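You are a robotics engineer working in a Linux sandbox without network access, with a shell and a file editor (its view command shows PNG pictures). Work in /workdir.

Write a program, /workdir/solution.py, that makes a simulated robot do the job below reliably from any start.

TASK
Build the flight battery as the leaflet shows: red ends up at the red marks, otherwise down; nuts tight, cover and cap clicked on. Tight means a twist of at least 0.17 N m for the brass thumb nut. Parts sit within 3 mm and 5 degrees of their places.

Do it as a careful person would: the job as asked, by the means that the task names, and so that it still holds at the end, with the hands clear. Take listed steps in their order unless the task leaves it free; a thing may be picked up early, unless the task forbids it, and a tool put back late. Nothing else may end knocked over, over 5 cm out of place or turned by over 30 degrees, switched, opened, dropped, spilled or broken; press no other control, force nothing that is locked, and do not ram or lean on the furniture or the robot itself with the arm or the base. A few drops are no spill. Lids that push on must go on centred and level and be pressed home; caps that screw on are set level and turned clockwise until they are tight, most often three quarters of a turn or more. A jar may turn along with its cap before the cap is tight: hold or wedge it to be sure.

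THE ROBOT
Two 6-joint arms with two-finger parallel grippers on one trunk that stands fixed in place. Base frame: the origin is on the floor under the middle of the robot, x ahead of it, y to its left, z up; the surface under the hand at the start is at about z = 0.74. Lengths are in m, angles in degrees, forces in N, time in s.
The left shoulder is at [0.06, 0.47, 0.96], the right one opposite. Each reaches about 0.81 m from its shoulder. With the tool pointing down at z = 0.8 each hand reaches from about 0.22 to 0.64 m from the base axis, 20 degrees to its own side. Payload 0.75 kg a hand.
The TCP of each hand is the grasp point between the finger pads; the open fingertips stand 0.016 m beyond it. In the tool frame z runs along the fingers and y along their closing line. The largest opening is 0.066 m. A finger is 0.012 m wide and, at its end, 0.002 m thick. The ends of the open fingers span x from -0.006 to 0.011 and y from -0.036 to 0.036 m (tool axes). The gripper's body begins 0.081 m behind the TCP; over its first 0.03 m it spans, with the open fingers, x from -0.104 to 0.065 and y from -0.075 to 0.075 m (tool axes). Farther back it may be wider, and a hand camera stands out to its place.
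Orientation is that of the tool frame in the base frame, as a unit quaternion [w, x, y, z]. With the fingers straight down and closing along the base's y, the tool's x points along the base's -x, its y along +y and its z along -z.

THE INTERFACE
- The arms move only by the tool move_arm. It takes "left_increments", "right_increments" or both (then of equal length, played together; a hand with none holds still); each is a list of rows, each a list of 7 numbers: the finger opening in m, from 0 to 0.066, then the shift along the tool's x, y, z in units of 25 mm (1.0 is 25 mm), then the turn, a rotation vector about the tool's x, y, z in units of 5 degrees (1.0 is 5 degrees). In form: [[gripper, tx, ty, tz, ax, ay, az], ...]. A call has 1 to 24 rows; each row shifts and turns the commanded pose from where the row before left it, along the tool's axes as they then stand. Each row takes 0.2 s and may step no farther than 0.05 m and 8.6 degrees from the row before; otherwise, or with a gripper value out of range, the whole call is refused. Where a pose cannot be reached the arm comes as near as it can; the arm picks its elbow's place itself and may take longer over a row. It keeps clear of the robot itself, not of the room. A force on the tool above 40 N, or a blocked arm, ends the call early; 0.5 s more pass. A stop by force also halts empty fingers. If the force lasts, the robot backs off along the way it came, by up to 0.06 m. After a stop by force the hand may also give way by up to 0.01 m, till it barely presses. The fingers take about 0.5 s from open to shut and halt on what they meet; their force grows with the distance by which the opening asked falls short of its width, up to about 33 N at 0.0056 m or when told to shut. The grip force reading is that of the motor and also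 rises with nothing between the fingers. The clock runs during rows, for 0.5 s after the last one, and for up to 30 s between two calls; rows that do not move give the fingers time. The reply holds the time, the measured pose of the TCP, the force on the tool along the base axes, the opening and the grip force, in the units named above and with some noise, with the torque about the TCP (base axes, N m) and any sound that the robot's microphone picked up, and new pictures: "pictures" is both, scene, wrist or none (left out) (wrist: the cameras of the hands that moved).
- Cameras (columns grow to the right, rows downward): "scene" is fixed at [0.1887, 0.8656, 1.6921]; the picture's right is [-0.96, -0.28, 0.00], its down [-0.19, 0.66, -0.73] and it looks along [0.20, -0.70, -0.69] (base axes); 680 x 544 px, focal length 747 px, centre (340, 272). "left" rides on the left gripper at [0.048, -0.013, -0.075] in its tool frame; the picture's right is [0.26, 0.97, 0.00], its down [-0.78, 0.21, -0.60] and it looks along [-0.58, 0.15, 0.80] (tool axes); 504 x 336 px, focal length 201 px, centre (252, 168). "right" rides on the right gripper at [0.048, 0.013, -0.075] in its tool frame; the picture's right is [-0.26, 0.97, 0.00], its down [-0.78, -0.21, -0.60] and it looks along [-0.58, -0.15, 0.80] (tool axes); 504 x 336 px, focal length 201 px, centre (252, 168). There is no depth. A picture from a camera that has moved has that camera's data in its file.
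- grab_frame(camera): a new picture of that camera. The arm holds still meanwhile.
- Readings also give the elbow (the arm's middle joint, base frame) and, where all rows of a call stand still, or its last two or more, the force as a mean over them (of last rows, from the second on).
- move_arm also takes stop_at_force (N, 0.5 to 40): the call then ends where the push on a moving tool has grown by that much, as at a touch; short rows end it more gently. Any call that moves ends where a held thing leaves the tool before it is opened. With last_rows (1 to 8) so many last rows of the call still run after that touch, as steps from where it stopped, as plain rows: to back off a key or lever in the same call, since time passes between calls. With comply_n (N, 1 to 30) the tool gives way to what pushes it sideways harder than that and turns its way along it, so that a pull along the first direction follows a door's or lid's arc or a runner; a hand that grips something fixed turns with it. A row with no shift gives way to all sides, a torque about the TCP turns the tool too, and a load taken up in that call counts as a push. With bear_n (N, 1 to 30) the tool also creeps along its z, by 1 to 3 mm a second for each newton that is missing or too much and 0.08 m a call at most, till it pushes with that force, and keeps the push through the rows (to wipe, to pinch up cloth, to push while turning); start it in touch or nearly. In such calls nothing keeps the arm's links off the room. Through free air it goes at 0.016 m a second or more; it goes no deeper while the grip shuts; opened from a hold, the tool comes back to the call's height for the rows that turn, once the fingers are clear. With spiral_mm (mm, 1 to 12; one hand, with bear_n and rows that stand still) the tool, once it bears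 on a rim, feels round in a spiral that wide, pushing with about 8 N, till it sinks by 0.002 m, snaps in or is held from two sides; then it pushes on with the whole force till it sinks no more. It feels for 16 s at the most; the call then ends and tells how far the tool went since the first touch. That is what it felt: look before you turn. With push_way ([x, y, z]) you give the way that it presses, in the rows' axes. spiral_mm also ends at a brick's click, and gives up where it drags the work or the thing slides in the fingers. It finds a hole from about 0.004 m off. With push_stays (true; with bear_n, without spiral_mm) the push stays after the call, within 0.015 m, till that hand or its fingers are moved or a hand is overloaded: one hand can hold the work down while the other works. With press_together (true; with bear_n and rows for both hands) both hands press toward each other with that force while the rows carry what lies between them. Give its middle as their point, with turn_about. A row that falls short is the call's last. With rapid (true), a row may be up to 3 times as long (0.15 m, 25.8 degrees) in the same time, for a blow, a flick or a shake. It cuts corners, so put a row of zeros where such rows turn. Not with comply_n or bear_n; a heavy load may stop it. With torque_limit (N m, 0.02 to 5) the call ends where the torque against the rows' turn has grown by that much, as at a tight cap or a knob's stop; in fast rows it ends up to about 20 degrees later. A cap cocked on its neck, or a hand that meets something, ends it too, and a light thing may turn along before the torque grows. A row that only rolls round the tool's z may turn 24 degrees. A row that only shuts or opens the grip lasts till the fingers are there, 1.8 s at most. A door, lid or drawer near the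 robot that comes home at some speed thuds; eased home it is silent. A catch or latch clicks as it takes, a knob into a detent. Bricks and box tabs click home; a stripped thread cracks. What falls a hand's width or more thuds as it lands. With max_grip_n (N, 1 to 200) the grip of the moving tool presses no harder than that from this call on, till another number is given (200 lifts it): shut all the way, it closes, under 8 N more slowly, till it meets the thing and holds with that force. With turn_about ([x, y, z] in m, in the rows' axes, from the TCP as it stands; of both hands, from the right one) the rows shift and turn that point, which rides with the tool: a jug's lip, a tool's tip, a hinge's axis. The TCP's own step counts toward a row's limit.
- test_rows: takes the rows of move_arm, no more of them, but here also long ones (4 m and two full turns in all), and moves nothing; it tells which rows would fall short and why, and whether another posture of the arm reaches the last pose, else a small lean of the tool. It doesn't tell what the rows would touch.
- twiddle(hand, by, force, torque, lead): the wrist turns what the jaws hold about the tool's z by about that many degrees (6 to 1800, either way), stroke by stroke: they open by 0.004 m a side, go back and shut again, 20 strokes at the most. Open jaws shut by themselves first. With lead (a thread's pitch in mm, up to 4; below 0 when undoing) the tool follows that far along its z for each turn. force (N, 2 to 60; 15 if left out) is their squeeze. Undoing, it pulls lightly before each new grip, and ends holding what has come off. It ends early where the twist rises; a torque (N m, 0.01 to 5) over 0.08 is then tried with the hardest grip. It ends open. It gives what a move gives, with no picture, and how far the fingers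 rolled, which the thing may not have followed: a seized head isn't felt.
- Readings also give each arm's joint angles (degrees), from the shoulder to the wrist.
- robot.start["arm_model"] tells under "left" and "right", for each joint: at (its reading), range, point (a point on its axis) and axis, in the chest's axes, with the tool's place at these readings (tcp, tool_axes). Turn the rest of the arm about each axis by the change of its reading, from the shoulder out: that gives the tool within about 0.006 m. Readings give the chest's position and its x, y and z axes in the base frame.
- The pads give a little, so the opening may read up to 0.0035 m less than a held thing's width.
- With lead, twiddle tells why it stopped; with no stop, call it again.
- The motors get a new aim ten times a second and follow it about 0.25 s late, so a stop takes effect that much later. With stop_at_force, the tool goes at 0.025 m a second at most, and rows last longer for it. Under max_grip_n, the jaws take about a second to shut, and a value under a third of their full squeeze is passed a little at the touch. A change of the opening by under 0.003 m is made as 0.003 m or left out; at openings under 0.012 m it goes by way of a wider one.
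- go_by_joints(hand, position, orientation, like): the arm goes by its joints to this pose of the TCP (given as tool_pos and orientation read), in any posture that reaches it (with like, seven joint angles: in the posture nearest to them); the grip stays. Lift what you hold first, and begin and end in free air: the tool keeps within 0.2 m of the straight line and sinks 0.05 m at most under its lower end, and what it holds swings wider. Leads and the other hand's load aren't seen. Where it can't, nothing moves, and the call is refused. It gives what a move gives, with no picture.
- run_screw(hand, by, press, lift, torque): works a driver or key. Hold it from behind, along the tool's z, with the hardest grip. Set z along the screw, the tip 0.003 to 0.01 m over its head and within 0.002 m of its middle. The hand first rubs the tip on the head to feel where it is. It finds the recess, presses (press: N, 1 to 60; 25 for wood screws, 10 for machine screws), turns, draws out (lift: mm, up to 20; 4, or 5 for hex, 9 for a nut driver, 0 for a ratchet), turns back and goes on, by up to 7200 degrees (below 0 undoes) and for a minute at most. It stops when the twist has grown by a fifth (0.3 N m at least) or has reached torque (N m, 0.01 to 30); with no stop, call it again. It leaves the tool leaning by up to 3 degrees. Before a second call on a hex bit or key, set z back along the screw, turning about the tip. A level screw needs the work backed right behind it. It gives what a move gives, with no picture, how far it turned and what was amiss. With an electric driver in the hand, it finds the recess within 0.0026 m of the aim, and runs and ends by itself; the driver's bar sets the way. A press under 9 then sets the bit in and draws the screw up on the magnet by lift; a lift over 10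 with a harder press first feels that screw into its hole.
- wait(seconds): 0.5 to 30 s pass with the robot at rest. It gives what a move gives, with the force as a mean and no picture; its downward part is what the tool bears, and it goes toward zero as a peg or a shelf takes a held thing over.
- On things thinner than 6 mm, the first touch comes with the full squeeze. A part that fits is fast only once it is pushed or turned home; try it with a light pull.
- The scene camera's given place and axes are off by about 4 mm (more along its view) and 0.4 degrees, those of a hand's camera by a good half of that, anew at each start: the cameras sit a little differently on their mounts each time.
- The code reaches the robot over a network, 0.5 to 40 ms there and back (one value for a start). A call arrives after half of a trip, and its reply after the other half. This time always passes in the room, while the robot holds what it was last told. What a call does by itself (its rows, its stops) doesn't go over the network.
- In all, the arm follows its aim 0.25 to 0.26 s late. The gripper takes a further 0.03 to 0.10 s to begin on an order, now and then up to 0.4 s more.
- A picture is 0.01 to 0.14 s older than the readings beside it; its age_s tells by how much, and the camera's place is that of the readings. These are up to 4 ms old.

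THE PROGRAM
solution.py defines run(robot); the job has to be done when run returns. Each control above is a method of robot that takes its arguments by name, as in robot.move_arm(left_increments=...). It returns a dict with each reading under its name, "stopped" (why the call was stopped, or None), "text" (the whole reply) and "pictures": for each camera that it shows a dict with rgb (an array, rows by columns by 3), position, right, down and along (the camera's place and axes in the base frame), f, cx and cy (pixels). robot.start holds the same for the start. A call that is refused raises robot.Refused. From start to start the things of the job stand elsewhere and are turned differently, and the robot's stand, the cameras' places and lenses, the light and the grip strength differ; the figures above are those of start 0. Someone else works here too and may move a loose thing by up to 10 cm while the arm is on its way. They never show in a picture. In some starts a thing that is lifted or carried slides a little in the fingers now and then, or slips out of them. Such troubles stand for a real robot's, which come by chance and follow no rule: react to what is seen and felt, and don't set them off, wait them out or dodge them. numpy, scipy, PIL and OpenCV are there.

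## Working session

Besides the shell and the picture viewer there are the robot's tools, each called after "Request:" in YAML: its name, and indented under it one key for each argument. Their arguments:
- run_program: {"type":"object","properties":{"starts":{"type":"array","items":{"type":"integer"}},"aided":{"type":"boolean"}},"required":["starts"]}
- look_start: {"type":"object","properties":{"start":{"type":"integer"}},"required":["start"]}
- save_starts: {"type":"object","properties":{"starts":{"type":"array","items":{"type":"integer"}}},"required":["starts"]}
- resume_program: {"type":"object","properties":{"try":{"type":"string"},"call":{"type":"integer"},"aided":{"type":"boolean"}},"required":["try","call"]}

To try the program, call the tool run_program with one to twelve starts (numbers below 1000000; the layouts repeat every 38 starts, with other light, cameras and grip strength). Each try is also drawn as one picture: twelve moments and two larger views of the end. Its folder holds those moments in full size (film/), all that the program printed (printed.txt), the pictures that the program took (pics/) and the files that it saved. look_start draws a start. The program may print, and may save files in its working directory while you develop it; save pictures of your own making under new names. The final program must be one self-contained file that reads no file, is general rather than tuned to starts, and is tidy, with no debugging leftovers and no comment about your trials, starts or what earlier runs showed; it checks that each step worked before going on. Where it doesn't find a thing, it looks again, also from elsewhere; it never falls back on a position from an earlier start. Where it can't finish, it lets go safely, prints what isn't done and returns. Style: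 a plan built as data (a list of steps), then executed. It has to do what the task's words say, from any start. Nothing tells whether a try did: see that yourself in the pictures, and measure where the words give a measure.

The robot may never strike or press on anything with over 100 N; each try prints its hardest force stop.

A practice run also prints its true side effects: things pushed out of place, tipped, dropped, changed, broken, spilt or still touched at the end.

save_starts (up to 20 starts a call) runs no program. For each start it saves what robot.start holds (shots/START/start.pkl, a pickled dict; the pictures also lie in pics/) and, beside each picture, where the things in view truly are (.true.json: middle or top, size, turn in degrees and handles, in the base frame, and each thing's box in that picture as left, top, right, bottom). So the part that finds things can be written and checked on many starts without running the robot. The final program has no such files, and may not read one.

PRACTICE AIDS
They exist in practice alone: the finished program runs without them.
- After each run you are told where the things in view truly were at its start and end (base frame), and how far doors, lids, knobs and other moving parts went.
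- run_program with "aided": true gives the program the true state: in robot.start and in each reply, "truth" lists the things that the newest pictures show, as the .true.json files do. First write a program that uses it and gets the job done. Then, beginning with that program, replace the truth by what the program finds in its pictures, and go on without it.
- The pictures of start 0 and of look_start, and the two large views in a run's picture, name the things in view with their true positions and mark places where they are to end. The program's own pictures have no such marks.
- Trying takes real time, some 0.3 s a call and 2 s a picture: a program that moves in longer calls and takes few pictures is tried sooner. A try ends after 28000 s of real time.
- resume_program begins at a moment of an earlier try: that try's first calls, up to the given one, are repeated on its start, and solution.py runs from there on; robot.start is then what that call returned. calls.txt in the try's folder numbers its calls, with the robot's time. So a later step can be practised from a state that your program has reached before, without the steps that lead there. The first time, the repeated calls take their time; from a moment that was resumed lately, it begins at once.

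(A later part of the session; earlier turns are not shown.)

```bash
cd /workdir && cat src/f_motion.py
```

```text
# -------------------------------------------------------------------- motion

class Trouble(Exception):
    """A step did not go as planned."""


def line(arm, start, goal, pace):
    """Joint readings along a straight move of the tool, in steps of pace millimetres."""
    twist = twist_between(start, goal)
    count = int(max(norm(twist[:3]) / pace, deg(norm(twist[3:])) / min(pace, 6))) + 1
    return [arm.joints_for(nudged(start, twist * k / count)) for k in range(1, count + 1)]


def sweep(start, goal):
    """Joint readings along an even move of all joints."""
    count = int(max(np.abs(goal - start) / rad([2.5, 2.5, 3, 7, 6, 8]))) + 1
    return list(np.linspace(start, goal, count + 1)[1:])


def ease(arm, T):
    """How comfortably an arm reaches a pose: 1 at ease, below 0 not at all."""
    q = arm.joints_for(T)
    return min(1.0, (arm.spare(q) - 2) / 13, (deg(q[2]) - 24) / 20, (deg(q[4]) - 12) / 15, (165 - abs(deg(q[3]))) / 50)


class Mover:
    """Moves the arms by the estimate of where they truly are."""

    def __init__(self, robot):
        self.robot = robot
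        self.left, self.right = self.arms = [Arm(side, robot.start) for side in ("left", "right")]
        self.world = World(self.arms)

    def other(self, arm):
        return self.right if arm is self.left else self.left

    def call(self, control, **arguments):
        reply = getattr(self.robot, control)(**arguments)
        for arm in self.arms:
            before = arm.T
            arm.read(reply)
            twist = twist_between(before, arm.T)
            self.world.drift(arm, 0.5 + norm(twist[:3]) + 150 * norm(twist[3:]))
        self.note("HEARD", reply.get("heard"), reply["stopped"], only=reply.get("heard") or reply["stopped"])
        return reply

    def command(self, arm, aims, rest=1, **options):
        """Plays joint commands as rows. Gives the last reply."""
        rows = []
        for aim in aims:
            before = arm.chain(arm.aim)[0]
            twist = twist_between(before, arm.chain(aim)[0])
            count = int(max(norm(twist[:3]) / 42, deg(norm(twist[3:])) / 8)) + 1
            for q in np.linspace(arm.aim, aim, count + 1)[1:]:
                after = arm.chain(q)[0]
                step, before = inverse(before) @ after, after
                rows.append(np.r_[arm.asked / 1000, step[:3, 3] / 25, deg(turn_of(step[:3, :3])) / 5].tolist())
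            arm.aim = aim
        rows += [[arm.asked / 1000] + [0.0] * 6] * rest
        for part in np.array_split(rows, (len(rows) + 23) // 24):
            reply = self.call("move_arm", **{arm.side + "_increments": part.tolist()}, **options)
            arm.stale += 1
            if "out of reach" in reply["text"]:
                reply["stopped"] = f"the {arm.side} hand falls short"
            if reply["stopped"]:
                arm.aim, arm.stale = arm.neutral(arm.q)[0], np.inf
                break
        if arm.held and arm.opening < 6:
            thing = arm.held
            self.world.forget(thing)
            raise Trouble(f"the {thing.kind} slipped out of the fingers")
        return reply

    def relax(self, arm):
        """Sets the command anew, to where the arm stands at rest; for free air only."""
        aim = arm.neutral(arm.q)[0]
        T = arm.chain(aim)[0]
        x, y, z, w = Rotation.from_matrix(T[:3, :3]).as_quat()
        like = np.insert(deg(arm.q) * np.array([-arm.sign, 1, 1, -arm.sign, 1, -arm.sign]), 2, 0)
        with contextlib.suppress(self.robot.Refused):
            self.call("go_by_joints", hand=arm.side, position=(T[:3, 3] / 1000).tolist(), orientation=[w, x, y, z],
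                      like=like.tolist())
            arm.aim, arm.stale = aim, 0

    def follow(self, arm, path, **options):
        """Takes the joints through these readings; each command leads its joint by that joint's friction."""
        aims, aim, anchor = [], arm.aim, arm.q
        for q in path:
            still, play = arm.neutral(q)
            moves = np.abs(q - anchor) > 0.12 * play
            aim = np.where(moves, still + np.sign(q - anchor) * play, aim)
            anchor = np.where(moves, q, anchor)
            aims.append(aim)
        return self.command(arm, aims, **options)

    def jog(self, arm, change):
        """Moves joints by small angles, taking up whatever play they have left in that direction."""
        still, play = arm.neutral(arm.q)
        way = np.sign(change)
        taken = np.clip(0.75 * play - way * (arm.aim - still), 0, 1.5 * play)
        return self.command(arm, [arm.aim + way * taken + change * share for share in (0.5, 1)])

    def glide(self, arm, goal, pace=8.0, **options):
        reply = self.follow(arm, line(arm, arm.T, goal, pace), **options)
        if reply["stopped"] and not options:
            raise Trouble(reply["stopped"])
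        return reply

    def settle(self, arm, goal, point, allowed, above=False, tries=4):
        """Trims the tool's pose with the lightest joints that will do. Tells whether it got there.

        The errors that are allowed are those at a point (tool axes). With above, the tool stays
        over the goal, such that a move of the shoulder alone will take it there.
        """
        for attempt in range(tries + 1):
            here = apply(arm.T, point)
            error = np.r_[apply(goal, point) - here, twist_between(arm.T, goal)[3:]]
            J = full = arm.jacobian(here)
            self.note("settle", attempt, error[2], end=" ")
            if above:
                error, J = error - J[:, 1] * error[2] / J[2, 1], J - np.outer(J[:, 1], J[2] / J[2, 1])
            self.note(np.r_[error[:3], deg(error[3:])])
            error, J = error / allowed, J / allowed[:, None]
            if np.abs(error).max() < 1 or attempt == tries or arm.strain > 20:
                return np.abs(error).max() < 1
            for joints in ([3, 4, 5], [2, 3, 4, 5], [0, 3, 4, 5], [0, 2, 3, 4, 5], [0, 1, 2, 3, 4, 5]):
                change = np.zeros(6)
                change[joints] = np.linalg.lstsq(J[:, joints], error, rcond=1e-6)[0]
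                if np.abs(error - J @ change).max() < 0.7:
                    break
            if above:
                change[1] = -(full[2] @ change) / full[2, 1] * (abs(full[2] @ change) > 4)
            self.jog(arm, 0.85 * change)

    def dip(self, arm, drop, pace=3.0, **options):
        """Lowers (or raises) the tool by the shoulder alone, which leaves the other joints as they are trimmed."""
        angle = -drop / arm.jacobian(arm.T[:3, 3])[2, 1]
        steps = np.linspace(0, angle, int(abs(drop) / pace) + 2)[1:]
        return self.follow(arm, [arm.q + np.eye(6)[1] * step for step in steps], **options)

    def press(self, arm, newtons):
        """Pushes straight down with the fingertips, harder and harder till it clicks. Tells whether it did."""
        rest, clicked = arm.aim, False
        give = -arm.jacobian(apply(arm.T, PAD))[2] / 1000 / STIFFNESS
        for force in np.linspace(0, newtons, 6)[1:]:
            reply = self.command(arm, list(np.linspace(arm.aim, rest + force * give, 4)[1:]))
            self.note("press", force, arm.T[:3, 3], arm.force, deg(arm.q - rest), {k: v for k, v in reply.items() if not k.startswith(('left', 'right', 'chest', 'time', 'text', 'pic', 'truth'))}, [x for x in reply['text'].split('\n') if not x.startswith(('left', 'right', 'chest', 'time'))])
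            clicked = any(sound in reply.get("heard", "") for sound in ("snap", "click"))
            if clicked or reply["stopped"]:
                break
        self.command(arm, list(np.linspace(arm.aim, arm.neutral(arm.q)[0], 5)[1:]))
        return clicked

    def set_grip(self, arm, opening, **options):
        arm.asked = float(np.clip(opening, 0, 66))
        return self.command(arm, [], rest=2, **options)

    def room(self, arm, T, opening=None, without=(), enough=15.0):
        """Room around the hand, and what it holds, if the tool stood at T."""
        shape = arm.shape if opening is None else hand_shape(round(opening))
        bodies = [Body("hand", shape, T)] + [Body(t.kind, t.shape, T @ t.rest) for t in [arm.held] if t]
        others = self.world.bodies(arm, arm.held, *without)
        return min(min(clearance(b, others, enough), lowest(b) - TABLE + 4) for b in bodies)

    def raised(self, arm, T, height):
        """T, swung up about the shoulder till the hand and its load are over this height."""
        low = min([lowest(Body("hand", arm.shape, T))] + [lowest(Body(t.kind, t.shape, T @ t.rest)) for t in [arm.held] if t])
        out = apply(T, (0, 0, -HAND)) - arm.shoulder
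        up = out[2] + max(height - low, 0)
        reach = min(norm(out[:2]), np.sqrt(max(max(norm(out), 585) ** 2 - up ** 2, 1e4)))
        return shifted(T, np.r_[unit(out[:2]) * reach, up] - out)

    def route(self, arm, goal):
        """Joint readings that lead up, over the things in the way and down to a pose; None if there are none."""
        def free(path, start, need):
            halves = [(a + b) / 2 for a, b in zip([start] + path, path)]
            return all(self.room(arm, arm.tool_at(q), enough=20) >= need for q in path[::-1] + halves)

        def within(path):
            return list(np.clip(path, LOWEST + rad(1.5), HIGHEST - rad(1.5)))

        if arm.spare(arm.joints_for(goal)) < -2:
            return None
        rooms, routes = [self.room(arm, T, enough=22) - 1.5 for T in (arm.T, goal)], []
        for height, tuck in itertools.product((0, 785, 815, 845, 880, 915, 960), (0, 1)):
            ends = [self.raised(arm, T, height) for T in (arm.T, goal)]
            first, last = within([arm.joints_for(T) for T in ends])
            middle = (first + last) / 2 + tuck * rad([0, -16, 26, 0, -8, 0])
            legs = line(arm, arm.T, ends[0], 22), sweep(first, middle) + sweep(middle, last), line(arm, ends[1], goal, 18)
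            routes.append((sum(map(len, legs)) + 6 * tuck, first, last, [within(leg) for leg in legs]))
        for margin in (18, 11):
            for _, first, last, (up, over, down) in sorted(routes, key=lambda route: route[0]):
                if (free([first] + over, first, margin) and free(up, arm.q, min(rooms[0], 11))
                        and free(down, last, min(rooms[1], 11))):
                    return up + over + down
        return None

    def travel(self, arm, goal, aside=True):
        """Goes to a pose through free air. With aside, the other hand is sent off if it is in the way."""
        if arm.stale > 20 and self.room(arm, arm.T) > 8:
            self.relax(arm)
        path = None if self.crowded(arm, [goal]) else self.route(arm, goal)
        if path is None and aside:
            self.park(self.other(arm))
            path = self.route(arm, goal)
        if path is None:
            raise Trouble(f"no free way for the {arm.side} hand")
        reply = self.follow(arm, path)
        if reply["stopped"]:
            raise Trouble(reply["stopped"])

    def crowded(self, arm, poses):
        """Whether the other hand is too near at any of these poses."""
        return any(clearance(Body("hand", arm.shape, T), [self.other(arm)], 20) < 20 for T in poses)

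    def park(self, arm):
        home = pose((330, 330 * arm.sign, 980), leaning(-27 * arm.sign, 5))
        if norm(twist_between(arm.T, home)[:3]) > 40:
            self.travel(arm, home, aside=False)
```

```bash
cd /workdir && cat src/h_hand.py
```

```text
# ------------------------------------------------------ taking and placing

# Where a part is gripped: the places along its length (best first), the height of the fingertips, its width there,
# the opening on the way in, and the bearings that the tool may have in the part's axes.
Grip = collections.namedtuple("Grip", "places tip width opening bearings")
ANY = range(-180, 180, 12)
GRIPS = {
    "cell": Grip([0], 55, 21, 36, ANY),
    "frame": Grip([63], 6, 16, 30, ANY),
    "link": Grip([0], 6, 24.8, 37, (61.6, -118.4)),
    "board": Grip([0], 13.5, 18, 32, ANY),
    "nut": Grip([0], 5, 25, 40, ANY),
    "cover": Grip([-20, -30, -45, -60], 58, 58, 66, (90,)),
    "cap": Grip([0], 4, 24.5, 40, ANY),
}
FAIR = 0.06
ROUND = ("cell", "nut", "cap")
LEANS = (*range(10, 51, 5), 53, 55, 57, 59)


def holding(y, tip, azimuth, lean, skew=0.0):
    """Pose of the tool in the axes of a part, with the fingertips at this place and height."""
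    R = leaning(azimuth, lean) @ about(0, rad(skew))
    return pose(np.array([0, y, tip + 6 * np.sin(rad(lean)) + 4 * np.cos(rad(lean))]) - R @ PAD, R)


class Handler(Watcher):
    """Takes parts up and brings them over their places."""

    def merit(self, arm, T, opening, rise, *ignored):
        """How good a pose of the tool is for gripping or letting go: below 0 it will not do."""
        comfort = min(ease(arm, T), ease(arm, shifted(T, rise * Z)))
        if comfort < 0:
            return comfort - 1
        room = self.room(arm, T, opening, (*ignored, self.other(arm)), 6.0)
        return min(comfort, (room - 0.5) / 5) + 0.2 * comfort - 0.1 * abs(arm.joints_for(T)[3])

    def plan(self, arm, thing, start, target, rise):
        """The merit of the grip that suits both ends best, the tool in the part's axes, and the part at its target."""
        grip, options = GRIPS[family(thing.kind)], []
        bare, hand = [Body(thing.kind, thing.shape, np.eye(4))], hand_shape(grip.opening)
        for y, lean in itertools.product(grip.places, LEANS):
            holds = [holding(y, grip.tip, azimuth, lean) for azimuth in grip.bearings]
            puts = [self.merit(arm, target @ G, grip.width + 7, rise, thing) for G in holds]
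            if max(puts) < 0:
                continue
            takes = [self.merit(arm, start @ G, grip.opening, 35, thing) for G in holds]
            k = np.argmax(takes if family(thing.kind) in ROUND else np.minimum(takes, puts))
            j = np.argmax(puts) if family(thing.kind) in ROUND else k
            if clearance(Body("hand", hand, holds[k]), bare) > 1:
                merit, cost = min(takes[k], puts[j]), lean / 100 + abs(y - grip.places[0]) / 35
                options.append((merit + 0.3 * (takes[k] + puts[j]) - cost + 9 * (merit > FAIR), merit,
                                holds[k], target @ holds[j] @ inverse(holds[k])))
        return max(options, key=lambda option: option[0], default=(0, -1, None, None))[1:]

    def confirm(self, arm, thing):
        """Makes sure by a new picture that a part still lies where it was seen."""
        view = self.picture(arm)
        for size in (2, 6, 0):
            if self.world.sight(view, thing, 0.55) is not False:
                break
            self.world.loosen(thing, spread((size, size, size / 3), (0.05, 0.05, size)))
        else:
            self.note("gone", thing.kind, arm.view.share, arm.view.surprise)
            self.world.forget(thing)
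            raise Trouble(f"the {thing.kind} is not where it was")
        if family(thing.kind) == "cell" and self.end_up(view, thing) not in (thing.kind, None):
            thing.become(self.end_up(view, thing))
            raise Trouble("the cell stands the other way up")

    def straddle(self, arm, thing, hold):
        """Lowers the open fingers round a part where the pictures show it."""
        def goal(rise):
            return shifted(thing.T @ hold, rise * Z)

        top = apply(thing.T, thing.shape.points)[:, 2].max() - lowest(Body("hand", arm.shape, goal(0))) + 2
        if self.crowded(arm, [goal(0), goal(top + 30)]):
            self.park(self.other(arm))
        self.travel(arm, goal(top + 20))
        self.world.loosen(thing, spread((2, 2, 0.1), (0.05, 0.05, 3)))
        self.confirm(arm, thing)
        self.note("seen", arm.view.share, thing.T[:3, 3])
        for _ in range(3):
            self.glide(arm, goal(top + 6))
            self.confirm(arm, thing)
            self.settle(arm, goal(top - 4), PAD, spread((1.4, 1.4, 1), 3), above=True)
            self.dip(arm, (arm.T - goal(max(top - 9, 1)))[2, 3])
            self.note("dipped", (arm.T - goal(top))[:3, 3])
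            if (arm.T - goal(max(top - 4, 4)))[2, 3] < 0:
                self.glide(arm, goal(0), 4)
                self.settle(arm, goal(0), PAD, spread((1.4, 1.4, 2), 3))
                if (arm.T - goal(0))[2, 3] < 4:
                    return
        self.glide(arm, goal(top + 20))
        raise Trouble(f"the fingers do not get round the {thing.kind}")

    def take(self, arm, thing, hold, lift=25.0):
        """Grips a part and lifts it."""
        grip = GRIPS[family(thing.kind)]
        self.set_grip(arm, grip.opening)
        self.straddle(arm, thing, hold)
        self.world.sight(self.picture(arm), thing)
        self.note("at grip", arm.view.share, twist_between(thing.T @ hold, arm.T))
        self.set_grip(arm, 0)
        self.note("shut", arm.opening, twist_between(thing.T @ hold, arm.T))
        if not -4.5 < arm.opening - grip.width < 3:
            self.set_grip(arm, grip.opening)
            self.glide(arm, shifted(arm.T, 30 * Z), 6)
            self.world.forget(thing)
            raise Trouble(f"the fingers missed the {thing.kind}")
        self.attach(arm, thing, apply(hold, PAD))
        self.glide(arm, shifted(arm.T, lift * Z), 6)

    def attach(self, arm, thing, spot):
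        """The shut fingers centre a spot of a part between them, and square the part up."""
        T = inverse(arm.T) @ thing.T
        point = apply(T, spot)
        if thing.kind != "cover":
            twist = np.cross(T[:3, 2], unit(T[:3, 2] * (1, 0, 1)))
        else:
            twist = np.cross(T[:3, 0], Y) * np.sign(T[1, 0])
        T = pose(point * (1, 0, 1), turn(twist)) @ pose(-point) @ T
        self.world.put(thing, T, spread((0.8, 0.5, 0.8), 1.5 + deg(np.abs(twist)) / 2), arm, point)
        arm.held = thing

    def watch(self, arm, marks, slide=0.0):
        """Finds the held part, which may have slid in the fingers, and the things that it is to fit."""
        world, thing = self.world, arm.held
        views = [self.picture(eye) for eye in (arm, self.other(arm))]
        for view, mark in itertools.product(views, marks):
            world.sight(view, mark)
            self.note("watch", view.arm.side, mark.kind, view.share, end="; ")
        for size in (slide, 2.5, 5):
            world.loosen(thing, spread((0.3 + size, 0.3, 0.3 + size), (0.6, 0.6 + 2 * size, 0.6)), PAD)
            before = thing.rest
            seen = [world.sight(view, thing, 0.55) for view in views]
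            self.note(thing.kind, size, seen, *[v.share for v in views], twist_between(before, thing.rest)[:3], deg(twist_between(before, thing.rest)[3:]))
            if any(seen):
                return
        raise Trouble(f"the {thing.kind} is not seen in the hand")

    def hover(self, arm, entry, point, marks, allowed):
        """Lines the held part up just over the pose at which it enters its place, entry(). Tells whether it got there."""
        thing = arm.held
        self.watch(arm, marks, 1.0)
        goal = entry() @ inverse(thing.rest)
        height = (arm.T - goal)[2, 3]
        if height > 14:
            self.follow(arm, [arm.over(shifted(goal, (h - 11) * Z), 11) for h in np.linspace(height, 11, 4)[1:]])
            self.watch(arm, marks)
        goal = entry() @ inverse(thing.rest)
        self.settle(arm, goal, apply(thing.rest, point), allowed, above=True)
        return (arm.T - goal)[2, 3] < 20

    def stir(self, arm, point, middle, radius, swing=0.0):
        """Takes a point of the tool round a level spiral with the wrist joints alone, and then to its middle.

        Meanwhile the tool swings to and fro about the upright by up to swing degrees.
        """
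        here = apply(arm.T, point)
        J = arm.jacobian(here)[[0, 1, 5], 3:]
        angles = np.linspace(0, 4 * np.pi, 15)[1:]
        size = radius * np.minimum(1, 0.3 + angles / angles[-1])
        path = np.c_[size * np.cos(angles), size * np.sin(angles), rad(swing) * np.sin(angles / 2)]
        changes = np.linalg.solve(J, (np.vstack([path, 0 * Z]) + (middle - here) * (1, 1, 0)).T).T
        return self.command(arm, [arm.aim + np.r_[0, 0, 0, change] for change in changes])

    def feel(self, arm, entry, point, depth, swing=0.0):
        """Lowers the held part lightly, and stirs it till its point has sunk that deep.

        Gives the number of tries that this took, or 0 if it has not sunk.
        """
        thing = arm.held

        def height():
            return (apply(thing.T, point) - apply(entry(), point))[2]

        self.dip(arm, height() + depth + 2.5)
        for tries, radius in enumerate((1.5, 2.5, 3.5, 0), 1):
            self.note("feel", apply(inverse(entry()) @ thing.T, point) - point, deg(twist_between(entry(), thing.T)[3:]))
            if height() < -depth:
                return tries
            if radius:
                self.stir(arm, apply(thing.rest, point), apply(entry(), point), radius / (1 + swing), swing * radius)
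        return 0

    def insert(self, arm, entry, release, fit, marks):
        """Gets the held part into its place and down to release(); where it sticks, it is lifted and lined up anew."""
        thing, lead = arm.held, fit.points[0]

        def off():
            return apply(thing.T, fit.points) - apply(entry(), fit.points)

        for _ in range(8):
            if not self.hover(arm, entry, lead, marks, fit.allowed):
                for rise in (off()[0, 2] + 6, 24):
                    self.glide(arm, shifted(entry() @ inverse(thing.rest), fit.aside + rise * Z), 4)
                continue
            tries = 1
            for stage in fit.stages:
                tries = tries and tries * self.feel(arm, entry, lead, *stage)
            if tries > 1 or tries and len(fit.points) > 1:
                self.watch(arm, marks, 1.0)
            self.note("depths", tries, off().ravel())
            if not (tries and off()[:, 2].max() < min(0.5 * off()[0, 2], -0.5) and norm(off()[:, :2], axis=1).max() < 5):
                self.dip(arm, off()[0, 2] - 12)
            elif self.lower(arm, release()) < 3.2:
                return
            else:
                self.glide(arm, shifted(arm.T, (12 - off()[0, 2]) * Z), 4)
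        raise Trouble(f"the {thing.kind} does not go into its place")

    def lower(self, arm, target):
        """Takes the held part down to a pose in short steps, as far as it goes freely. Gives the height that is left."""
        thing, stirred = arm.held, False
        goal = target @ inverse(thing.rest)
        for _ in range(16):
            left = (arm.T - goal)[2, 3]
            if left < 1.2:
                break
            self.glide(arm, shifted(goal, max(left - 8, -1) * Z), 3)
            self.note("lower", apply(inverse(target), arm.held.T[:3, 3]), deg(twist_between(target, arm.held.T)[3:]))
            if left - (arm.T - goal)[2, 3] < 1:
                if stirred or (arm.T - goal)[2, 3] < 3:
                    break
                stirred = self.stir(arm, thing.rest[:3, 3], target[:3, 3], 2.0, 1.0)
        return (arm.T - goal)[2, 3]

    def let_go(self, arm, T, doubt):
        """Opens the fingers, and draws them up and away from the part, which is then taken to lie at T."""
        thing, arm.held = arm.held, None
        grip = GRIPS[family(thing.kind)]
        self.set_grip(arm, grip.width + 9)
        self.world.put(thing, T, doubt)
        self.glide(arm, shifted(arm.T, 32 * Z), 6)

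    def free_spots(self, arm, thing, hold):
        """Poses on the table, the nearest first, at which a hand can leave a part well clear of the others."""
        others, yaw = self.world.bodies(thing, *self.arms), yaw_of(thing.T)
        turns = range(-180, 180, 30) if family(thing.kind) in ROUND else (0, -15, 15, -35, 35)
        for x, y in sorted(itertools.product(range(370, 620, 30), range(-360, 331, 30)), key=lambda p: norm(p - thing.T[:2, 3])):
            for T in (flat(x, y, TABLE, yaw + more) for more in turns):
                if (ease(arm, T @ hold) > 0.4 and clearance(Body(thing.kind, thing.shape, T), others, 30) >= 30
                        and self.merit(arm, T @ hold, GRIPS[family(thing.kind)].opening, 35, thing) > 0.4):
                    yield T
                    if family(thing.kind) in ROUND:
                        break

    def set_down(self, arm, spot, height=20.0):
        """Leaves the held part on the table."""
        self.travel(arm, shifted(spot, height * Z) @ inverse(arm.held.rest))
        self.lower(arm, spot)
        self.let_go(arm, spot, spread((4, 4, 0.2), (0.1, 0.1, 6)))

    def any_grip(self, thing, *ignored):
        """The merit, the hand and the hold of the best grip that either hand has on a part where it lies."""
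        grip = GRIPS[family(thing.kind)]
        skews = range(-15, 16, 3) if thing.kind == "cover" else [0]
        options = [(self.merit(arm, thing.T @ G, grip.opening, 35, thing, *ignored), arm, G, abs(skew) / 10 + lean / 100)
                   for arm, lean, azimuth, skew in itertools.product(self.arms, LEANS, grip.bearings, skews)
                   for G in [holding(grip.places[-1], grip.tip, azimuth, lean, skew)]]
        return max(options, key=lambda option: min(option[0], 0.5) - option[3] + 9 * (option[0] > 0.2))[:3]

    def shift(self, thing, suits):
        """Moves a part to the nearest free spot on the table that suits."""
        merit, arm, hold = self.any_grip(thing)
        self.note("fetch", thing.kind, arm.side, merit)
        spot = next(filter(suits, itertools.islice(self.free_spots(arm, thing, hold), 120)), None)
        if spot is None or merit < FAIR:
            raise Trouble(f"no grip suits the {thing.kind}")
        self.note("to", spot[:3, 3], yaw_of(spot))
        self.take(arm, thing, hold, 8)
        self.watch(arm, [], 1.0)
        self.set_down(arm, spot, 8)

    def uncover(self, thing):
        """Moves aside the loose part that keeps the hands from this one."""
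        loose = [t for t in self.world.things if t.kind in LOOSE and not t.placed and t is not thing]
        for other in sorted(loose, key=lambda t: clearance(t, [thing], 200))[:3]:
            merit, _, hold = self.any_grip(thing, other)
            if merit > FAIR and self.any_grip(other)[0] > FAIR:
                hands = [Body("hand", hand_shape(66), shifted(thing.T @ hold, z * Z)) for z in (0, 50)]
                return self.shift(other, lambda spot: clearance(Body(other.kind, other.shape, spot), hands, 25) >= 25)
```

```bash
cd /workdir && cat src/i_jobs.py
```

```text
# ------------------------------------------------------------------ the job

# How a part is fitted: by which hand, on what, and the heights in that thing's axes at which it enters its
# guides, is let go, and sits. Its points have to enter; the first leads, tipped down by tilt degrees, lined up as
# closely as allowed, and is felt in by stages (depth, swing). It comes down this far aside, to pass its neighbours.
Fit = collections.namedtuple("Fit", "side on entry release seat points tilt allowed stages aside", defaults=[0 * Y])
ENDS = [63 * Y, -63 * Y]
FITS = {
    "cell": Fit("left", "base", BLOCK_TOP, 25, 3.6, [0 * Y], 0, spread(0.9, (2, 2, 10)), [(2.5, 0)], 4 * Y - 3 * X),
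    "frame": Fit("left", "base", STUD_TOP, 76, 73.2, ENDS, 1.6, spread(0.8, (0.6, 1.5, 0.6)), [(2, 0), (9, 1)]),
    "link": Fit("right", "frame", 7.5, 4.5, 2.9, [0 * Y], 0, spread(1.0, (2, 2, 1.5)), [(3, 0)]),
    "board": Fit("right", "base", STUD_TOP, 92, 90.2, ENDS, 1.6, spread(0.8, (0.6, 1.5, 0.6)), [(2, 0), (8, 1)]),
    "nut": Fit("right", "base", STUD_TOP, 99, 97.9, [0 * Y], 0, spread(0.8, (1, 1, 10)), [(3.5, 0)]),
    "cover": Fit("right", "base", 106, 37, BLOCK_TOP, [0 * Y] + ENDS, 0, spread(1.2, 1), [(6, 0.5)]),
    "cap": Fit("right", "board", 33, 27, 24.3, [0 * Y], 0, spread(0.8, (1.5, 1.5, 10)), [(2, 0)]),
}


class Builder(Handler):
    """The steps of the leaflet."""

    def prepare(self, *_):
        if not self.world.things:
            self.begin()
        self.search(("rack",) + LOOSE)
        self.read_marks()
        if "rack" in self.missing():
            raise Trouble("the cells are not found")

    def choose(self, arm, kind, target, rise):
        """The loose part of a kind that is best taken to a pose, with the grip and its final pose."""
        def suits(spot):
            merit, hold, _ = self.plan(arm, thing, spot, target, rise)
            return merit > FAIR and self.merit(arm, spot @ hold, GRIPS[family(thing.kind)].opening, 35, thing) > 0.8

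        if kind in self.missing():
            self.search([kind], self.world.last_seen.get(kind))
        elif kind.startswith("cell") and "cell" in self.missing():
            self.find_cells()
        loose = sorted((t for t in self.world.of(kind) if not t.placed), key=lambda t: norm(t.T[:3, 3] - arm.shoulder))
        loose = [t for t in loose if norm((t.T - target)[:3, 3]) < 40] or loose[:1 if kind.startswith("cell") else 4]
        if not loose:
            raise Trouble(f"no {kind} is found")
        options = [(*self.plan(arm, t, t.T, target, rise), t) for t in loose]
        merit, hold, final, thing = max(options, key=lambda option: option[0])
        self.note("choose", kind, merit)
        if merit < FAIR and self.any_grip(thing)[0] < FAIR:
            self.uncover(thing)
            merit, hold, final = self.plan(arm, thing, thing.T, target, rise)
        if merit < FAIR:
            self.shift(thing, suits)
            merit, hold, final = self.plan(arm, thing, thing.T, target, rise)
        self.note("hold", merit, apply(hold, PAD), tilt_of(hold @ pose(rotation=DOWN)))
        return thing, hold, final

    def observe(self, arm, support, poses):
        """Posts the other hand where it sees the held part enter its place and stays clear of the work."""
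        thing = arm.held
        hand = hand_shape(GRIPS[family(thing.kind)].opening)
        busy = [Body("hand", hand, shifted(T @ inverse(thing.rest), z * Z)) for T in poses for z in (15, -25, 60, 105)]
        busy += [Body(thing.kind, thing.shape, shifted(T, z * Z)) for T in poses for z in (0, 40)]
        self.post(self.other(arm), Body(thing.kind, thing.shape, shifted(poses[0], 12 * Z)), support, busy + [arm])

    def bring(self, kind, x, y):
        """Takes a part and leads it down its guides. Gives the hand and the part's pose by height."""
        world, fit = self.world, FITS[family(kind)]
        arm, support = getattr(self, fit.side), world.of(fit.on)[0]
        thing, hold, final = self.choose(arm, kind, support.T @ flat(x, y, fit.release), fit.entry - fit.release + 11)
        yaw = yaw_of(inverse(support.T) @ final)
        tipped = pose(fit.points[0], about(0, -rad(fit.tilt))) @ pose(-fit.points[0])

        def place(height):
            return support.T @ flat(x, y, height, yaw)

        inside = norm((thing.T - final)[:3, 3]) < 40
        self.take(arm, thing, hold, max(25, inside * ((place(fit.entry) - thing.T)[2, 3] + 12)))
        self.mark("lifted")
        self.travel(arm, shifted(place(fit.entry) @ tipped @ inverse(thing.rest), fit.aside + 24 * Z))
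        spots = [(x, y)] + (HOLES[:2] + HOLES[-2:]) * (family(thing.kind) == "cell")
        self.observe(arm, support, [support.T @ flat(*spot, fit.entry, yaw) for spot in spots])
        marks = [support] + world.of("cover") * (kind == "cap")
        self.insert(arm, lambda: place(fit.entry) @ tipped, lambda: place(fit.release), fit, marks)
        return arm, place

    def inspect(self, arm, thing, place):
        """Makes sure that a part which a hand has left sits at place(); one that is not yet fast may stand higher."""
        world, points = self.world, np.array(FITS[family(thing.kind)].points)
        allowed = 2.6 + 3 * Z * (thing.kind in ("nut", "cover", "cap") and not thing.clicked)
        for roll in (None, 0, 40):
            if roll is not None:
                self.behold(arm, apply(place(), thing.shape.middle), 190, roll)
            world.loosen(world.base, spread((0.3, 0.3, 0.02), (0.02, 0.02, 0.15)))
            views = [self.picture(eye) for eye in self.arms]
            for view in views:
                world.sight(view, world.base)
            for doubt in (spread((0.5, 0.5, 1.5), 1), spread((2, 2, 6), 4), spread(6, 12)):
                world.put(thing, place(), doubt)
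                seen = [world.sight(view, thing) for view in views]
                off = apply(thing.T, points) - apply(place(), points)
                self.note("seated", thing.kind, seen, *[v.share for v in views], off.ravel(), deg(twist_between(place(), thing.T)[3:]))
                if any(seen):
                    break
            thing.placed = any(seen) and (np.abs(off) < allowed).all() and tilt_of(thing.T) < 4
            if thing.placed:
                return
        if not any(seen):
            world.forget(thing)
        raise Trouble(f"the {thing.kind} does not sit in its place")

    def landed(self, kind, x, y):
        """Whether a part that got lost near its place sits there after all."""
        world, fit = self.world, FITS[family(kind)]
        support = world.of(fit.on)[0]

        def place():
            return support.T @ flat(x, y, fit.seat)

        if family(kind) in self.missing() and norm((world.last_seen.get(family(kind), X) - place()[:3, 3])[:2]) < 25:
            with contextlib.suppress(Trouble):
                self.inspect(getattr(self, fit.side), world.add(kind, place(), spread(1, 1)), place)
                return True
        return False

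    def fit(self, kind, x, y):
        if self.landed(kind, x, y):
            return
        arm, place = self.bring(kind, x, y)
        thing, seat = arm.held, FITS[family(kind)].seat
        self.mark("lowered")
        thing.clicked = kind == "cap" and self.press(arm, 20)
        self.let_go(arm, place(seat), spread(0.5, 1))
        self.inspect(arm, thing, lambda: place(seat))

    def fit_cell(self, kind, x, y):
        self.fit(kind + (", red up" if (x, y) in self.marked else ", red down"), x, y)

    def push(self, kind, opening, newtons):
        """Presses on the top of a part with the fingertips."""
        arm, thing = self.right, self.world.of(kind)[0]
        if thing.clicked:
            return
        top = flat(*thing.T[:3, 3] + thing.shape.points[:, 2].max() * Z)
        poses = [top @ holding(0, 0, bearing(arm, top[:3, 3]), lean) for lean in LEANS]
        T = next(T for T in poses if min(ease(arm, T), ease(arm, shifted(T, 25 * Z))) > 0.4)
        self.set_grip(arm, opening)
        self.travel(arm, shifted(T, 25 * Z))
        self.glide(arm, shifted(T, 5 * Z), 4)
        self.settle(arm, shifted(T, 2 * Z), PAD, spread(2, 3), above=True)
        self.dip(arm, (arm.T - T)[2, 3] + 1)
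        self.note("touch", (arm.T - T)[:3, 3])
        thing.clicked = self.press(arm, newtons)
        self.note("after", (arm.T - T)[:3, 3])
        self.glide(arm, shifted(T, 30 * Z), 6)
        if not thing.clicked:
            raise Trouble(f"the {kind} does not click")
        self.inspect(arm, thing, lambda: self.world.of(FITS[kind].on)[0].T @ flat(0, 0, FITS[kind].seat))

    def recover(self):
        """Frees the hands after a step has gone wrong: what they hold is left on the table."""
        for arm in self.arms:
            if arm.held:
                self.glide(arm, self.raised(arm, arm.T, 880), stop_at_force=35)
                for spot in itertools.islice(self.free_spots(arm, arm.held, inverse(arm.held.rest)), 1):
                    self.set_down(arm, spot)

    def withdraw(self, *_):
        for arm in self.arms:
            self.park(arm)

    def stroke(self, arm, nut):
        """The lean, and the bearings from first to last, that give a hand its longest clockwise turn of a nut."""
        T, options, azimuths = flat(*nut.T[:3, 3]), [], range(120, -121, -4)
        for lean in range(20, 46, 5):
            holds = [T @ holding(0, GRIPS["nut"].tip, azimuth, lean) for azimuth in azimuths]
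            fits = [arm.joints_for(G)[2] > rad(37) and self.merit(arm, G, 34, 25, nut) > 0.2 for G in holds]
            for good, run in itertools.groupby(zip(fits, azimuths), key=lambda pair: pair[0]):
                bearings = [azimuth for _, azimuth in run]
                if good and len(bearings) > 5:
                    options.append((len(bearings) - lean / 2, lean, bearings))
        if not options:
            raise Trouble("the nut is out of reach")
        return max(options)[1:]

    def gauge(self, arm, nut):
        """The gap between a nut and the board, by a new picture."""
        world, view = self.world, self.picture(arm)
        world.loosen(world.base, spread((0.2, 0.2, 0.02), (0.02, 0.02, 0.1)))
        world.loosen(nut, spread((0.3, 0.3, 1), 0.3))
        for thing in (world.base, world.of("board")[0]):
            world.sight(view, thing)
        seen = world.sight(view, nut, 0.5)
        self.note("gauge", seen, view.share, apply(inverse(world.base.T), nut.T[:3, 3]), apply(inverse(world.base.T), world.of("board")[0].T[:3, 3]))
        return (nut.T - world.base.T)[2, 3] - BOARD_TOP

    def screw(self, gap, x, y):
        """Turns a nut down, stroke by stroke, till it has this gap to the board or, with None, till it is tight."""
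        arm = self.left if y > 0 else self.right
        nut = min(self.world.of("nut"), key=lambda t: norm(t.T[:3, 3] - apply(self.world.base.T, (x, y, BOARD_TOP))))
        self.make_way(arm)
        lean, bearings = self.stroke(arm, nut)
        self.note("stroke", lean, bearings[0], bearings[-1])

        def tool(azimuth, rise):
            return flat(*nut.T[:3, 3] + rise * Z) @ holding(0, GRIPS["nut"].tip, azimuth, lean)

        def swing(start, end, rise, **options):
            steps = np.linspace(start, end, int(abs(end - start) / 7) + 2)[1:]
            return self.follow(arm, [arm.joints_for(tool(azimuth, rise)) for azimuth in steps], **options)

        def turn_once(limit):
            """Makes one stroke. Tells whether the twist rose to the limit."""
            self.settle(arm, tool(bearings[0], 0.5), PAD, spread((2.5, 2.5, 3.2), 3))
            self.set_grip(arm, 0)
            if arm.opening < GRIPS["nut"].width - 5:
                raise Trouble("the fingers missed the nut")
            reply = swing(bearings[0], bearings[-1], 0, torque_limit=limit)
            azimuth = deg(np.arctan2(arm.T[1, 2], arm.T[0, 2]))
            self.note("turned", azimuth, arm.opening, reply["stopped"], reply[arm.side + "_wrist_torque"], deg(arm.q - arm.aim), [x for x in reply['text'].split('\n') if not x.startswith(('left', 'right', 'chest', 'time', 'stopped'))])
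            self.set_grip(arm, 35)
            swing(azimuth, bearings[0], 1)
            return "torque" in (reply["stopped"] or "") or reply[arm.side + "_wrist_torque"][2] > limit + 0.1

        self.set_grip(arm, 35)
        for _ in range(10):
            self.travel(arm, tool(bearings[0], 25))
            self.gauge(arm, nut)
            self.glide(arm, tool(bearings[0], 0), 4)
            left = self.gauge(arm, nut) - (gap or 0)
            strokes = 5 if gap is None else min(5, round(left / (PITCH * np.ptp(bearings) / 360)))
            tight = any(turn_once(TIGHT) for _ in range(strokes))
            if tight and not turn_once(HOME):
                turn_once(HOME)
            self.glide(arm, shifted(arm.T, 25 * Z), 6)
            if tight or strokes < 5:
                return
        raise Trouble("the nut does not get tight")


PITCH, TIGHT, HOME = 1.0, 0.25, 0.35
Step = collections.namedtuple("Step", "name skill kind x y")
PLAN = [
    Step("finding the parts", Builder.prepare, None, 0, 0),
    *[Step(f"cell {k + 1}", Builder.fit_cell, "cell", *hole) for k, hole in enumerate(HOLES)],
    Step("link frame", Builder.fit, "frame", 0, 0),
    *[Step(f"copper link {k + 1}", Builder.fit, "link", 0, y) for k, y in enumerate(COLUMNS[::-1])],
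    Step("balance board", Builder.fit, "board", 0, 0),
    Step("left thumb nut", Builder.fit, "nut", 0, STUDS[1]),
    Step("right thumb nut", Builder.fit, "nut", 0, STUDS[0]),
    Step("running the right nut down", Builder.screw, 1.2, 0, STUDS[0]),
    Step("tightening the left nut", Builder.screw, None, 0, STUDS[1]),
    Step("tightening the right nut", Builder.screw, None, 0, STUDS[0]),
    Step("cover", Builder.fit, "cover", 0, 0),
    Step("clicking the cover on", Builder.push, "cover", 34, 28),
    Step("cap", Builder.fit, "cap", 0, 0),
    Step("clicking the cap on", Builder.push, "cap", 6, 26),
    Step("clearing the hands", Builder.withdraw, None, 0, 0),
]


def execute(builder, plan):
    """Does the steps in their order, each with a few attempts. Gives those that are left undone."""
    for k, step in enumerate(plan):
        for _ in range(6):
            try:
                step.skill(builder, *step[2:])
                builder.mark(step.name)
                break
            except (Trouble, builder.robot.Refused) as trouble:
                print(f"{step.name}: {trouble}")
                builder.note("TROUBLE", step.name, trouble)
                with contextlib.suppress(Trouble, builder.robot.Refused):
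                    builder.recover()
        else:
            return plan[k:]
    return []
```

```bash
cd /workdir && cat src/b_parts.py src/e_world.py
```

```text
# --------------------------------------------------------------------- parts
# Each part has its origin under its middle, x ahead and y to the left as it lies in the pack.

BEIGE = np.array([160.0, 145, 110])
SLATE, STEEL, BLUE, RED = (70, 70, 72), (150, 150, 148), (30, 65, 130), (200, 55, 40)
TEAL, BLACK, GREEN, OLIVE = (55, 140, 110), (42, 41, 39), (30, 90, 45), (85, 105, 82)
ORANGE, COPPER, BRASS, YELLOW = (200, 85, 30), (150, 80, 35), (140, 100, 25), (195, 155, 25)
WHITE, PAPER = (200, 195, 180), (290, 280, 265)

COLUMNS = (-37.5, -12.5, 12.5, 37.5)
HOLES = [(x, y) for y in COLUMNS for x in (12.5, -12.5)]
STUDS = (-63.0, 63.0)
SLOTS = [(x, y) for y in (-75, -25, 25, 75) for x in (-25, 25)]
NEST_FLOOR, BLOCK_TOP, BOARD_TOP, STUD_TOP = 7.8, 34.0, 91.7, 105.0


def rack_shape(slots):
    return Shape(block(WHITE, 47, 97, 0, 18, traced=False), block(WHITE, 47, 97, 18, 22),
                 *[rod(TEAL, 10.25, 6, 75.5, x, y) for x, y in slots],
                 *[rod(STEEL, 9, 70, 75.6, x, y, traced=False) for x, y in slots])


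def leaflet_shape(side, front):
    """The leaflet on its easel, with these margins."""
    profile = ((-96.5, 0), (-56, 80), (37.5, 265), (96.5, 265), (96.5, 0))
    corners = [(x - front, y, z) for y in (-210 - side, 210 + side) for x, z in profile]
    return Shape(hull(PAPER, corners, [(0, 1), (5, 6), (0, 5)]))


def base_shape(marked):
    return Shape(
        block(SLATE, 29, 81, 0, BLOCK_TOP, holes=[(x, y, 11.05) for x, y in HOLES]),
        block(BLACK, 25, 50, 7, 7.8, traced=False),
        *[rod(COPPER, 7.5, 7, 8, x, y, traced=False) for x, y in HOLES],
        *[block(RED, 2.8, 8, 26.5, BLOCK_TOP + 0.25, np.sign(x) * 26.5, y) for x, y in marked],
        *[rod((110, 100, 85), 2.87, 30, 89, 0, y) for y in STUDS],
        *[rod((170, 170, 165), 2.9, 89, STUD_TOP, 0, y, traced=False) for y in STUDS],
        block(BLUE, 35.6, 87.65, -1.45, 7.6), block(STEEL, 44, 104, -NEST_FLOOR, -1.45, traced=False))


SHAPES = {
    "base": base_shape([]),
    "rack": rack_shape([]),
    "cell": Shape(rod(TEAL, 10.25, 0.3, 69.7)),
    "cell, red up": Shape(rod(TEAL, 10.25, 0.3, 57.8), rod(RED, 10.3, 57.8, 69), rod(STEEL, 4.5, 60, 70)),
    "cell, red down": Shape(rod(TEAL, 10.25, 12.2, 69.7), rod(RED, 10.3, 1, 12.2),
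                            rod(STEEL, 9, 60, 70, traced=False)),
    "frame": Shape(
        block(BLACK, 24.45, 74, 0, 2.9, holes=[(x, y, 5) for x, y in HOLES] + [(0, y, 3.4) for y in STUDS]),
        *[rod(BLACK, 8, 1, 17, 0, y, bore=3.4) for y in STUDS],
        *[block(BLACK, 24.45, 3.25, 1, 7.5, 0, y) for y in (-50, -25, 0, 25, 50)],
        *[block(BLACK, 1.35, 50, 1, 7.5, x, 0) for x in (-23.1, 23.1)]),
    "link": Shape(block(COPPER, 20.5, 8, 0, 2.9), block(ORANGE, 10.9, 5.9, 1, 13)),
    "board": Shape(
        block(GREEN, 22, 74, 0, 1.5, holes=[(0, y, 3.4) for y in STUDS]),
        *[block((55, 70, 55), 15.7, 5.8, 1, 11, 0, y, traced=False) for y in (-19, 19)],
        *[block(STEEL, 15.7, 5.8, 11, 11.1, 0, y) for y in (-19, 19)],
        *[block((58, 58, 58), 2.9, 4.4, 1, 2.8, x, y) for x in (-12, 0, 12) for y in (-37.6, 37.6)],
        rod(BLACK, 9, 1, 25.5), rod((165, 125, 40), 7.5, 20, 33)),
    "nut": Shape(rod(BRASS, 12.5, 3.5, 14, bore=3.3), rod(BRASS, 8, 0, 4, bore=3.3, traced=False)),
    "cover": Shape(block(OLIVE, 29, 81, 0, 79, holes=[(0, 0, 11.5)]),
                   block((230, 165, 35), 0.2, 70.1, 58, 66.5, -29.1)),
    "cap": Shape(rod(YELLOW, 12.25, 0, 14)),
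}

VIVID = ("link", "nut", "cap")
WEIGHTS = {"cell": 0.7, "cover": 1.0}

# What a part is found by: its hue (degrees), saturation and brightness (the table has 160), the height
# of that colour over the table, its area (mm2), the gaps that it may have, the yaws to try, and the
# least shares of its body and of its colour that have to show.
Look = collections.namedtuple("Look", "hue saturation brightness height area gap yaws bare likeness", defaults=(0.75, 0.55))
LOOKS = {
    "base": Look((195, 245), (0.3, 1), (25, 255), 10, (300, 9000), 30, (0,)),
    "rack": Look((130, 190), (0.25, 1), (40, 255), 42, (700, 22000), 50, range(-90, 90, 9), 0.5, 0.35),
    "cell": Look((130, 190), (0.25, 1), (40, 255), 15, (300, 3500), 4, range(-90, 90, 15), 0.75, 0.35),
    "cover": Look((62, 165), (0.08, 0.42), (30, 190), 45, (5000, 40000), 10, range(-42, 43, 7)),
    "board": Look((85, 165), (0.2, 1), (25, 190), 2, (1500, 8000), 16, range(-88, 90, 8)),
    "frame": Look((0, 360), (0, 0.4), (5, 82), 6, (2500, 11000), 4, range(-88, 90, 8)),
    "link": Look((11, 33), (0.45, 1), (40, 999), 6, (200, 1400), 4, range(-90, 90, 12)),
    "nut": Look((33, 66), (0.48, 1), (40, 999), 8, (200, 1400), 4, (0,)),
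    "cap": Look((33, 66), (0.48, 1), (40, 999), 8, (200, 1400), 4, (0,)),
}


# The ways in which a part may rest on the table, if not just on its underside.
STANCES = {"base": [flat(0, 0, NEST_FLOOR)], "cell": [flat(0, 0), pose((-35, 0, 10.25), about(1, np.pi / 2))]}


@functools.lru_cache(maxsize=32)
def hand_shape(opening):
    """The gripper in tool axes."""
    blade = np.array([(10, 0.1, 16.1), (-1.9, 0, 16.3), (7.9, 2.1, 16), (-1.5, 2.1, 16),
                      (20.9, 5.2, -40), (-21.8, 5.55, -40), (19.45, 26.5, -40), (-18, 26, -40)])
    root = np.array([(x, y, z) for y in (5.5, 27)
                     for x, z in ((20.9, -38), (29, -46), (29, -55), (21, -81), (-21, -81), (-25, -52), (-21, -38))])
    fingers = [hull(BLACK, (corners + (0, opening / 2, 0)) * (1, side, 1), lines)
               for side in (1, -1) for corners, lines in ((blade, [(0, 1), (1, 5), (2, 6)]), (root, ()))]
    bulk = [block(BLACK, 32, 75, -112, -81, traced=False), block(BLACK, 32, 40, -200, -112, traced=False),
            block(BLACK, 36, 26, -165, -90, -68, traced=False), block(BLACK, 16, 30, -112, -77, 49, traced=False)]
    return Shape(*fingers, *bulk)


# ------------------------------------------------------- what is known so far

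class Thing:
    """A part: its pose in the base frame or, while it is held, in the axes of that hand."""

    def __init__(self, kind, T):
        self.kind, self.shape, self.rest, self.hand = kind, SHAPES[kind], T, None
        self.placed = self.clicked = False

    @property
    def T(self):
        return self.rest if self.hand is None else self.hand.T @ self.rest

    def become(self, kind):
        self.kind, self.shape = kind, SHAPES[kind]

    def correct(self, twist):
        self.rest = nudged(self.rest, twist)

    def motion(self, size):
        """How its pose depends on the unknowns, as a twist about the origin."""
        M = np.zeros((6, size)) if self.hand is None else self.hand.motion(size)
        M[:, self.rows] = twist_at(self.T[:3, 3], np.eye(3) if self.hand is None else self.hand.T[:3, :3])
        return M


class World:
    """The things and the arms' errors, kept in one Kalman filter that the pictures feed."""
    PICTURE_DOUBT = np.diag(spread(0.12, 0.08) ** 2)

    def __init__(self, arms):
        self.arms, self.things, self.members, self.last_seen = arms, [], [], {}
        self.P, self.leaflet = np.zeros((0, 0)), []
        for arm in arms:
            self.enrol(arm, arm.DOUBT)

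    def enrol(self, member, doubt):
        member.rows = slice(len(self.P), len(self.P) + len(doubt))
        self.P = np.pad(self.P, (0, len(doubt)))
        self.P[member.rows, member.rows] = np.diag(doubt ** 2)
        self.members.append(member)

    def add(self, kind, T, doubt):
        thing = Thing(kind, T)
        self.enrol(thing, doubt)
        self.things.append(thing)
        return thing

    def forget(self, thing):
        """Drops a thing that is no longer where it was; its last place tells where to look for it."""
        self.last_seen[family(thing.kind)] = np.r_[thing.T[:2, 3], TABLE]
        self.things.remove(thing)
        if thing.hand:
            thing.hand.held = None

    def loosen(self, thing, doubt, point=None):
        """Adds doubt to a thing's pose; the turn is about a point in the frame that it rests in."""
        B = twist_at(np.zeros(3) if point is None else point - thing.rest[:3, 3])
        self.P[thing.rows, thing.rows] += B @ np.diag(doubt ** 2) @ B.T

    def put(self, thing, T, doubt, hand=None, point=None):
        """Starts a thing's pose afresh, at rest or in a hand."""
        thing.rest, thing.hand = T, hand
        self.P[thing.rows, :] = self.P[:, thing.rows] = 0
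        self.loosen(thing, doubt, point)

    def drift(self, arm, distance):
        """The part of an arm's error that depends on its posture fades and renews as it moves."""
        keep = np.exp(-distance / 150.0)
        rows = slice(arm.rows.stop - 6, arm.rows.stop)
        self.P[rows, :] *= keep
        self.P[:, rows] *= keep
        self.P[rows, rows] += np.diag(arm.DOUBT[-6:] ** 2 * (1 - keep ** 2))
        arm.correct(np.r_[np.zeros(12), (keep - 1) * arm.error[12:]])

    def of(self, kind):
        return [t for t in self.things if t.kind.startswith(kind)]

    @property
    def base(self):
        return self.of("base")[0]

    def bodies(self, *without):
        return [b for b in self.things + self.arms + self.leaflet if b not in without]

    def view(self, arm, picture):
        view = View(picture)
        view.arm, view.T = arm, arm.camera
        arm.gain = view.balance(self.bodies(), arm.gain)
        return view

    def relative(self, view, body):
        """How the pose of a body, as the camera has it, depends on the unknowns; and its covariance."""
        size = len(self.P)
        A = twist_at(-body.T[:3, 3]) @ (body.motion(size) - view.arm.camera_motion(size))
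        return A, A @ self.P @ A.T + self.PICTURE_DOUBT

    def sight(self, view, body, least=0.6, start=None):
        """Fits a body to a picture; if enough of its edges show, all estimates learn from that.

        Gives True then, False if the body is not where it should be, None if it is out of sight.
        """
        view.T = view.arm.camera
        A, S = self.relative(view, body)
        probe, others = Body(body.kind, body.shape, body.T), self.bodies(body)
        probe.T = view.search(probe, others, S)[1] if start is None else start
        share, after = view.refine(probe, others, body.T, S)
        view.share = share  # dev
        if share is None:
            return None
        twist, seen = twist_between(body.T, probe.T), inverse(view.T) @ probe.T
        view.surprise = twist @ np.linalg.solve(S, twist)  # dev
        if share < least or twist @ np.linalg.solve(S, twist) > 45:
            return False
        gain = np.linalg.solve(S, A @ self.P).T
        for _ in range(2):
            left = twist_between(body.T, view.arm.camera @ seen) - self.PICTURE_DOUBT @ np.linalg.solve(S, twist)
            for member in self.members:
                member.correct(gain[member.rows] @ left)
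        self.P -= gain @ (S - after) @ gain.T
        self.P = (self.P + self.P.T) / 2
        view.T = view.arm.camera
        return True

    def spot(self, view, kind, bounds, shape):
        """Bodies of this kind that a picture shows on the table, apart from the known things; each with its stance."""
        look, others = LOOKS[kind], self.bodies()
        rough = 12.0 if kind == "cell" else max(4.0, 0.14 * shape.radius)
        S = np.diag(spread((rough, rough, 0.3 * rough), (1.2, 1.2, 5 if len(look.yaws) > 1 else 2)) ** 2)
        for (x, y), stance in itertools.product(view.blobs(look, others, bounds)[:8], STANCES.get(kind, [np.eye(4)])):
            guesses = [Body(kind, shape, flat(x, y, TABLE, yaw) @ stance) for yaw in look.yaws]
            if max(view.bare(guess, others) for guess in guesses[::3]) < look.bare - 0.05:
                continue
            T = max((view.search(guess, others, S) for guess in guesses), key=lambda found: found[0])[1]
            starts = [T @ flat(0, along) for along in ((0, -25, 25) if kind == "frame" else (0,))]
            probes = [Body(kind, shape, start) for start in starts]
            shares = [view.refine(probe, others, probe.T, S)[0] or 0 for probe in probes]
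            share, probe = max(shares), probes[np.argmax(shares)]
            view.last = share, view.bare(probe, others), view.likeness(probe, others)  # dev
            if share > 0.62 and view.bare(probe, others) > look.bare and view.likeness(probe, others) > look.likeness:
                if kind not in ("nut", "cap") or round_kind(view, probe, others) == kind:
                    yield probe, stance
                    others = self.bodies()

    def find_leaflet(self, view):
        """The leaflet stands behind the base. It is given a wide berth till a picture shows just where."""
        T = flat(*apply(self.base.T, (235, 0, 0))[:2], TABLE)
        probe, others = Body("leaflet", leaflet_shape(0, 0), T), self.bodies(*self.leaflet)
        S = np.diag(spread((8, 40, 1), (0.5, 0.5, 2.5)) ** 2)
        probe.T = view.search(probe, others, S)[1]
        share, after = view.refine(probe, others, T, S)
        if (share or 0) > 0.85 and after[1, 1] < 6:
            self.leaflet = [Body("leaflet", leaflet_shape(8, 12), probe.T)]
        self.leaflet = self.leaflet or [Body("leaflet", leaflet_shape(60, 18), T)]

    def adopt(self, view, probe, stance):
        """Makes a spotted body a known thing."""
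        foot = probe.T @ inverse(stance)
        T = flat(*foot[:2, 3], TABLE, yaw_of(foot)) @ stance
        thing = self.add(probe.kind, T, spread((30, 30, 0.5 if probe.kind == "base" else 0.2), (0.1, 0.1, 10)))
        thing.shape = probe.shape
        if not self.sight(view, thing, start=probe.T):
            self.things.remove(thing)


def family(kind):
    return kind.split(",")[0]


def round_kind(view, body, others):
    """Tells a nut, with its dark bore, from the cap; None if the picture is too coarse for that."""
    seen, _, points = view.surface(Body("cap", SHAPES["cap"], body.T), others)
    off, top = norm(points[:, :2], axis=1), points[:, 2] > 13.9
    middle, ring = seen[top & (off < 3)].sum(1), seen[top & (off > 6.5) & (off < 10)].sum(1)
    across = view.f * 6.6 * (view.eye[2] - body.T[2, 3]) / norm(view.eye - body.T[:3, 3]) ** 2
    if len(middle) < 3 or len(ring) < 20 or across < 3:
        return None
    depth = middle.min() / np.median(ring)
    view.depth = depth, across  # dev
    return "nut" if depth < 0.8 else "cap" if depth > 0.88 else None
```

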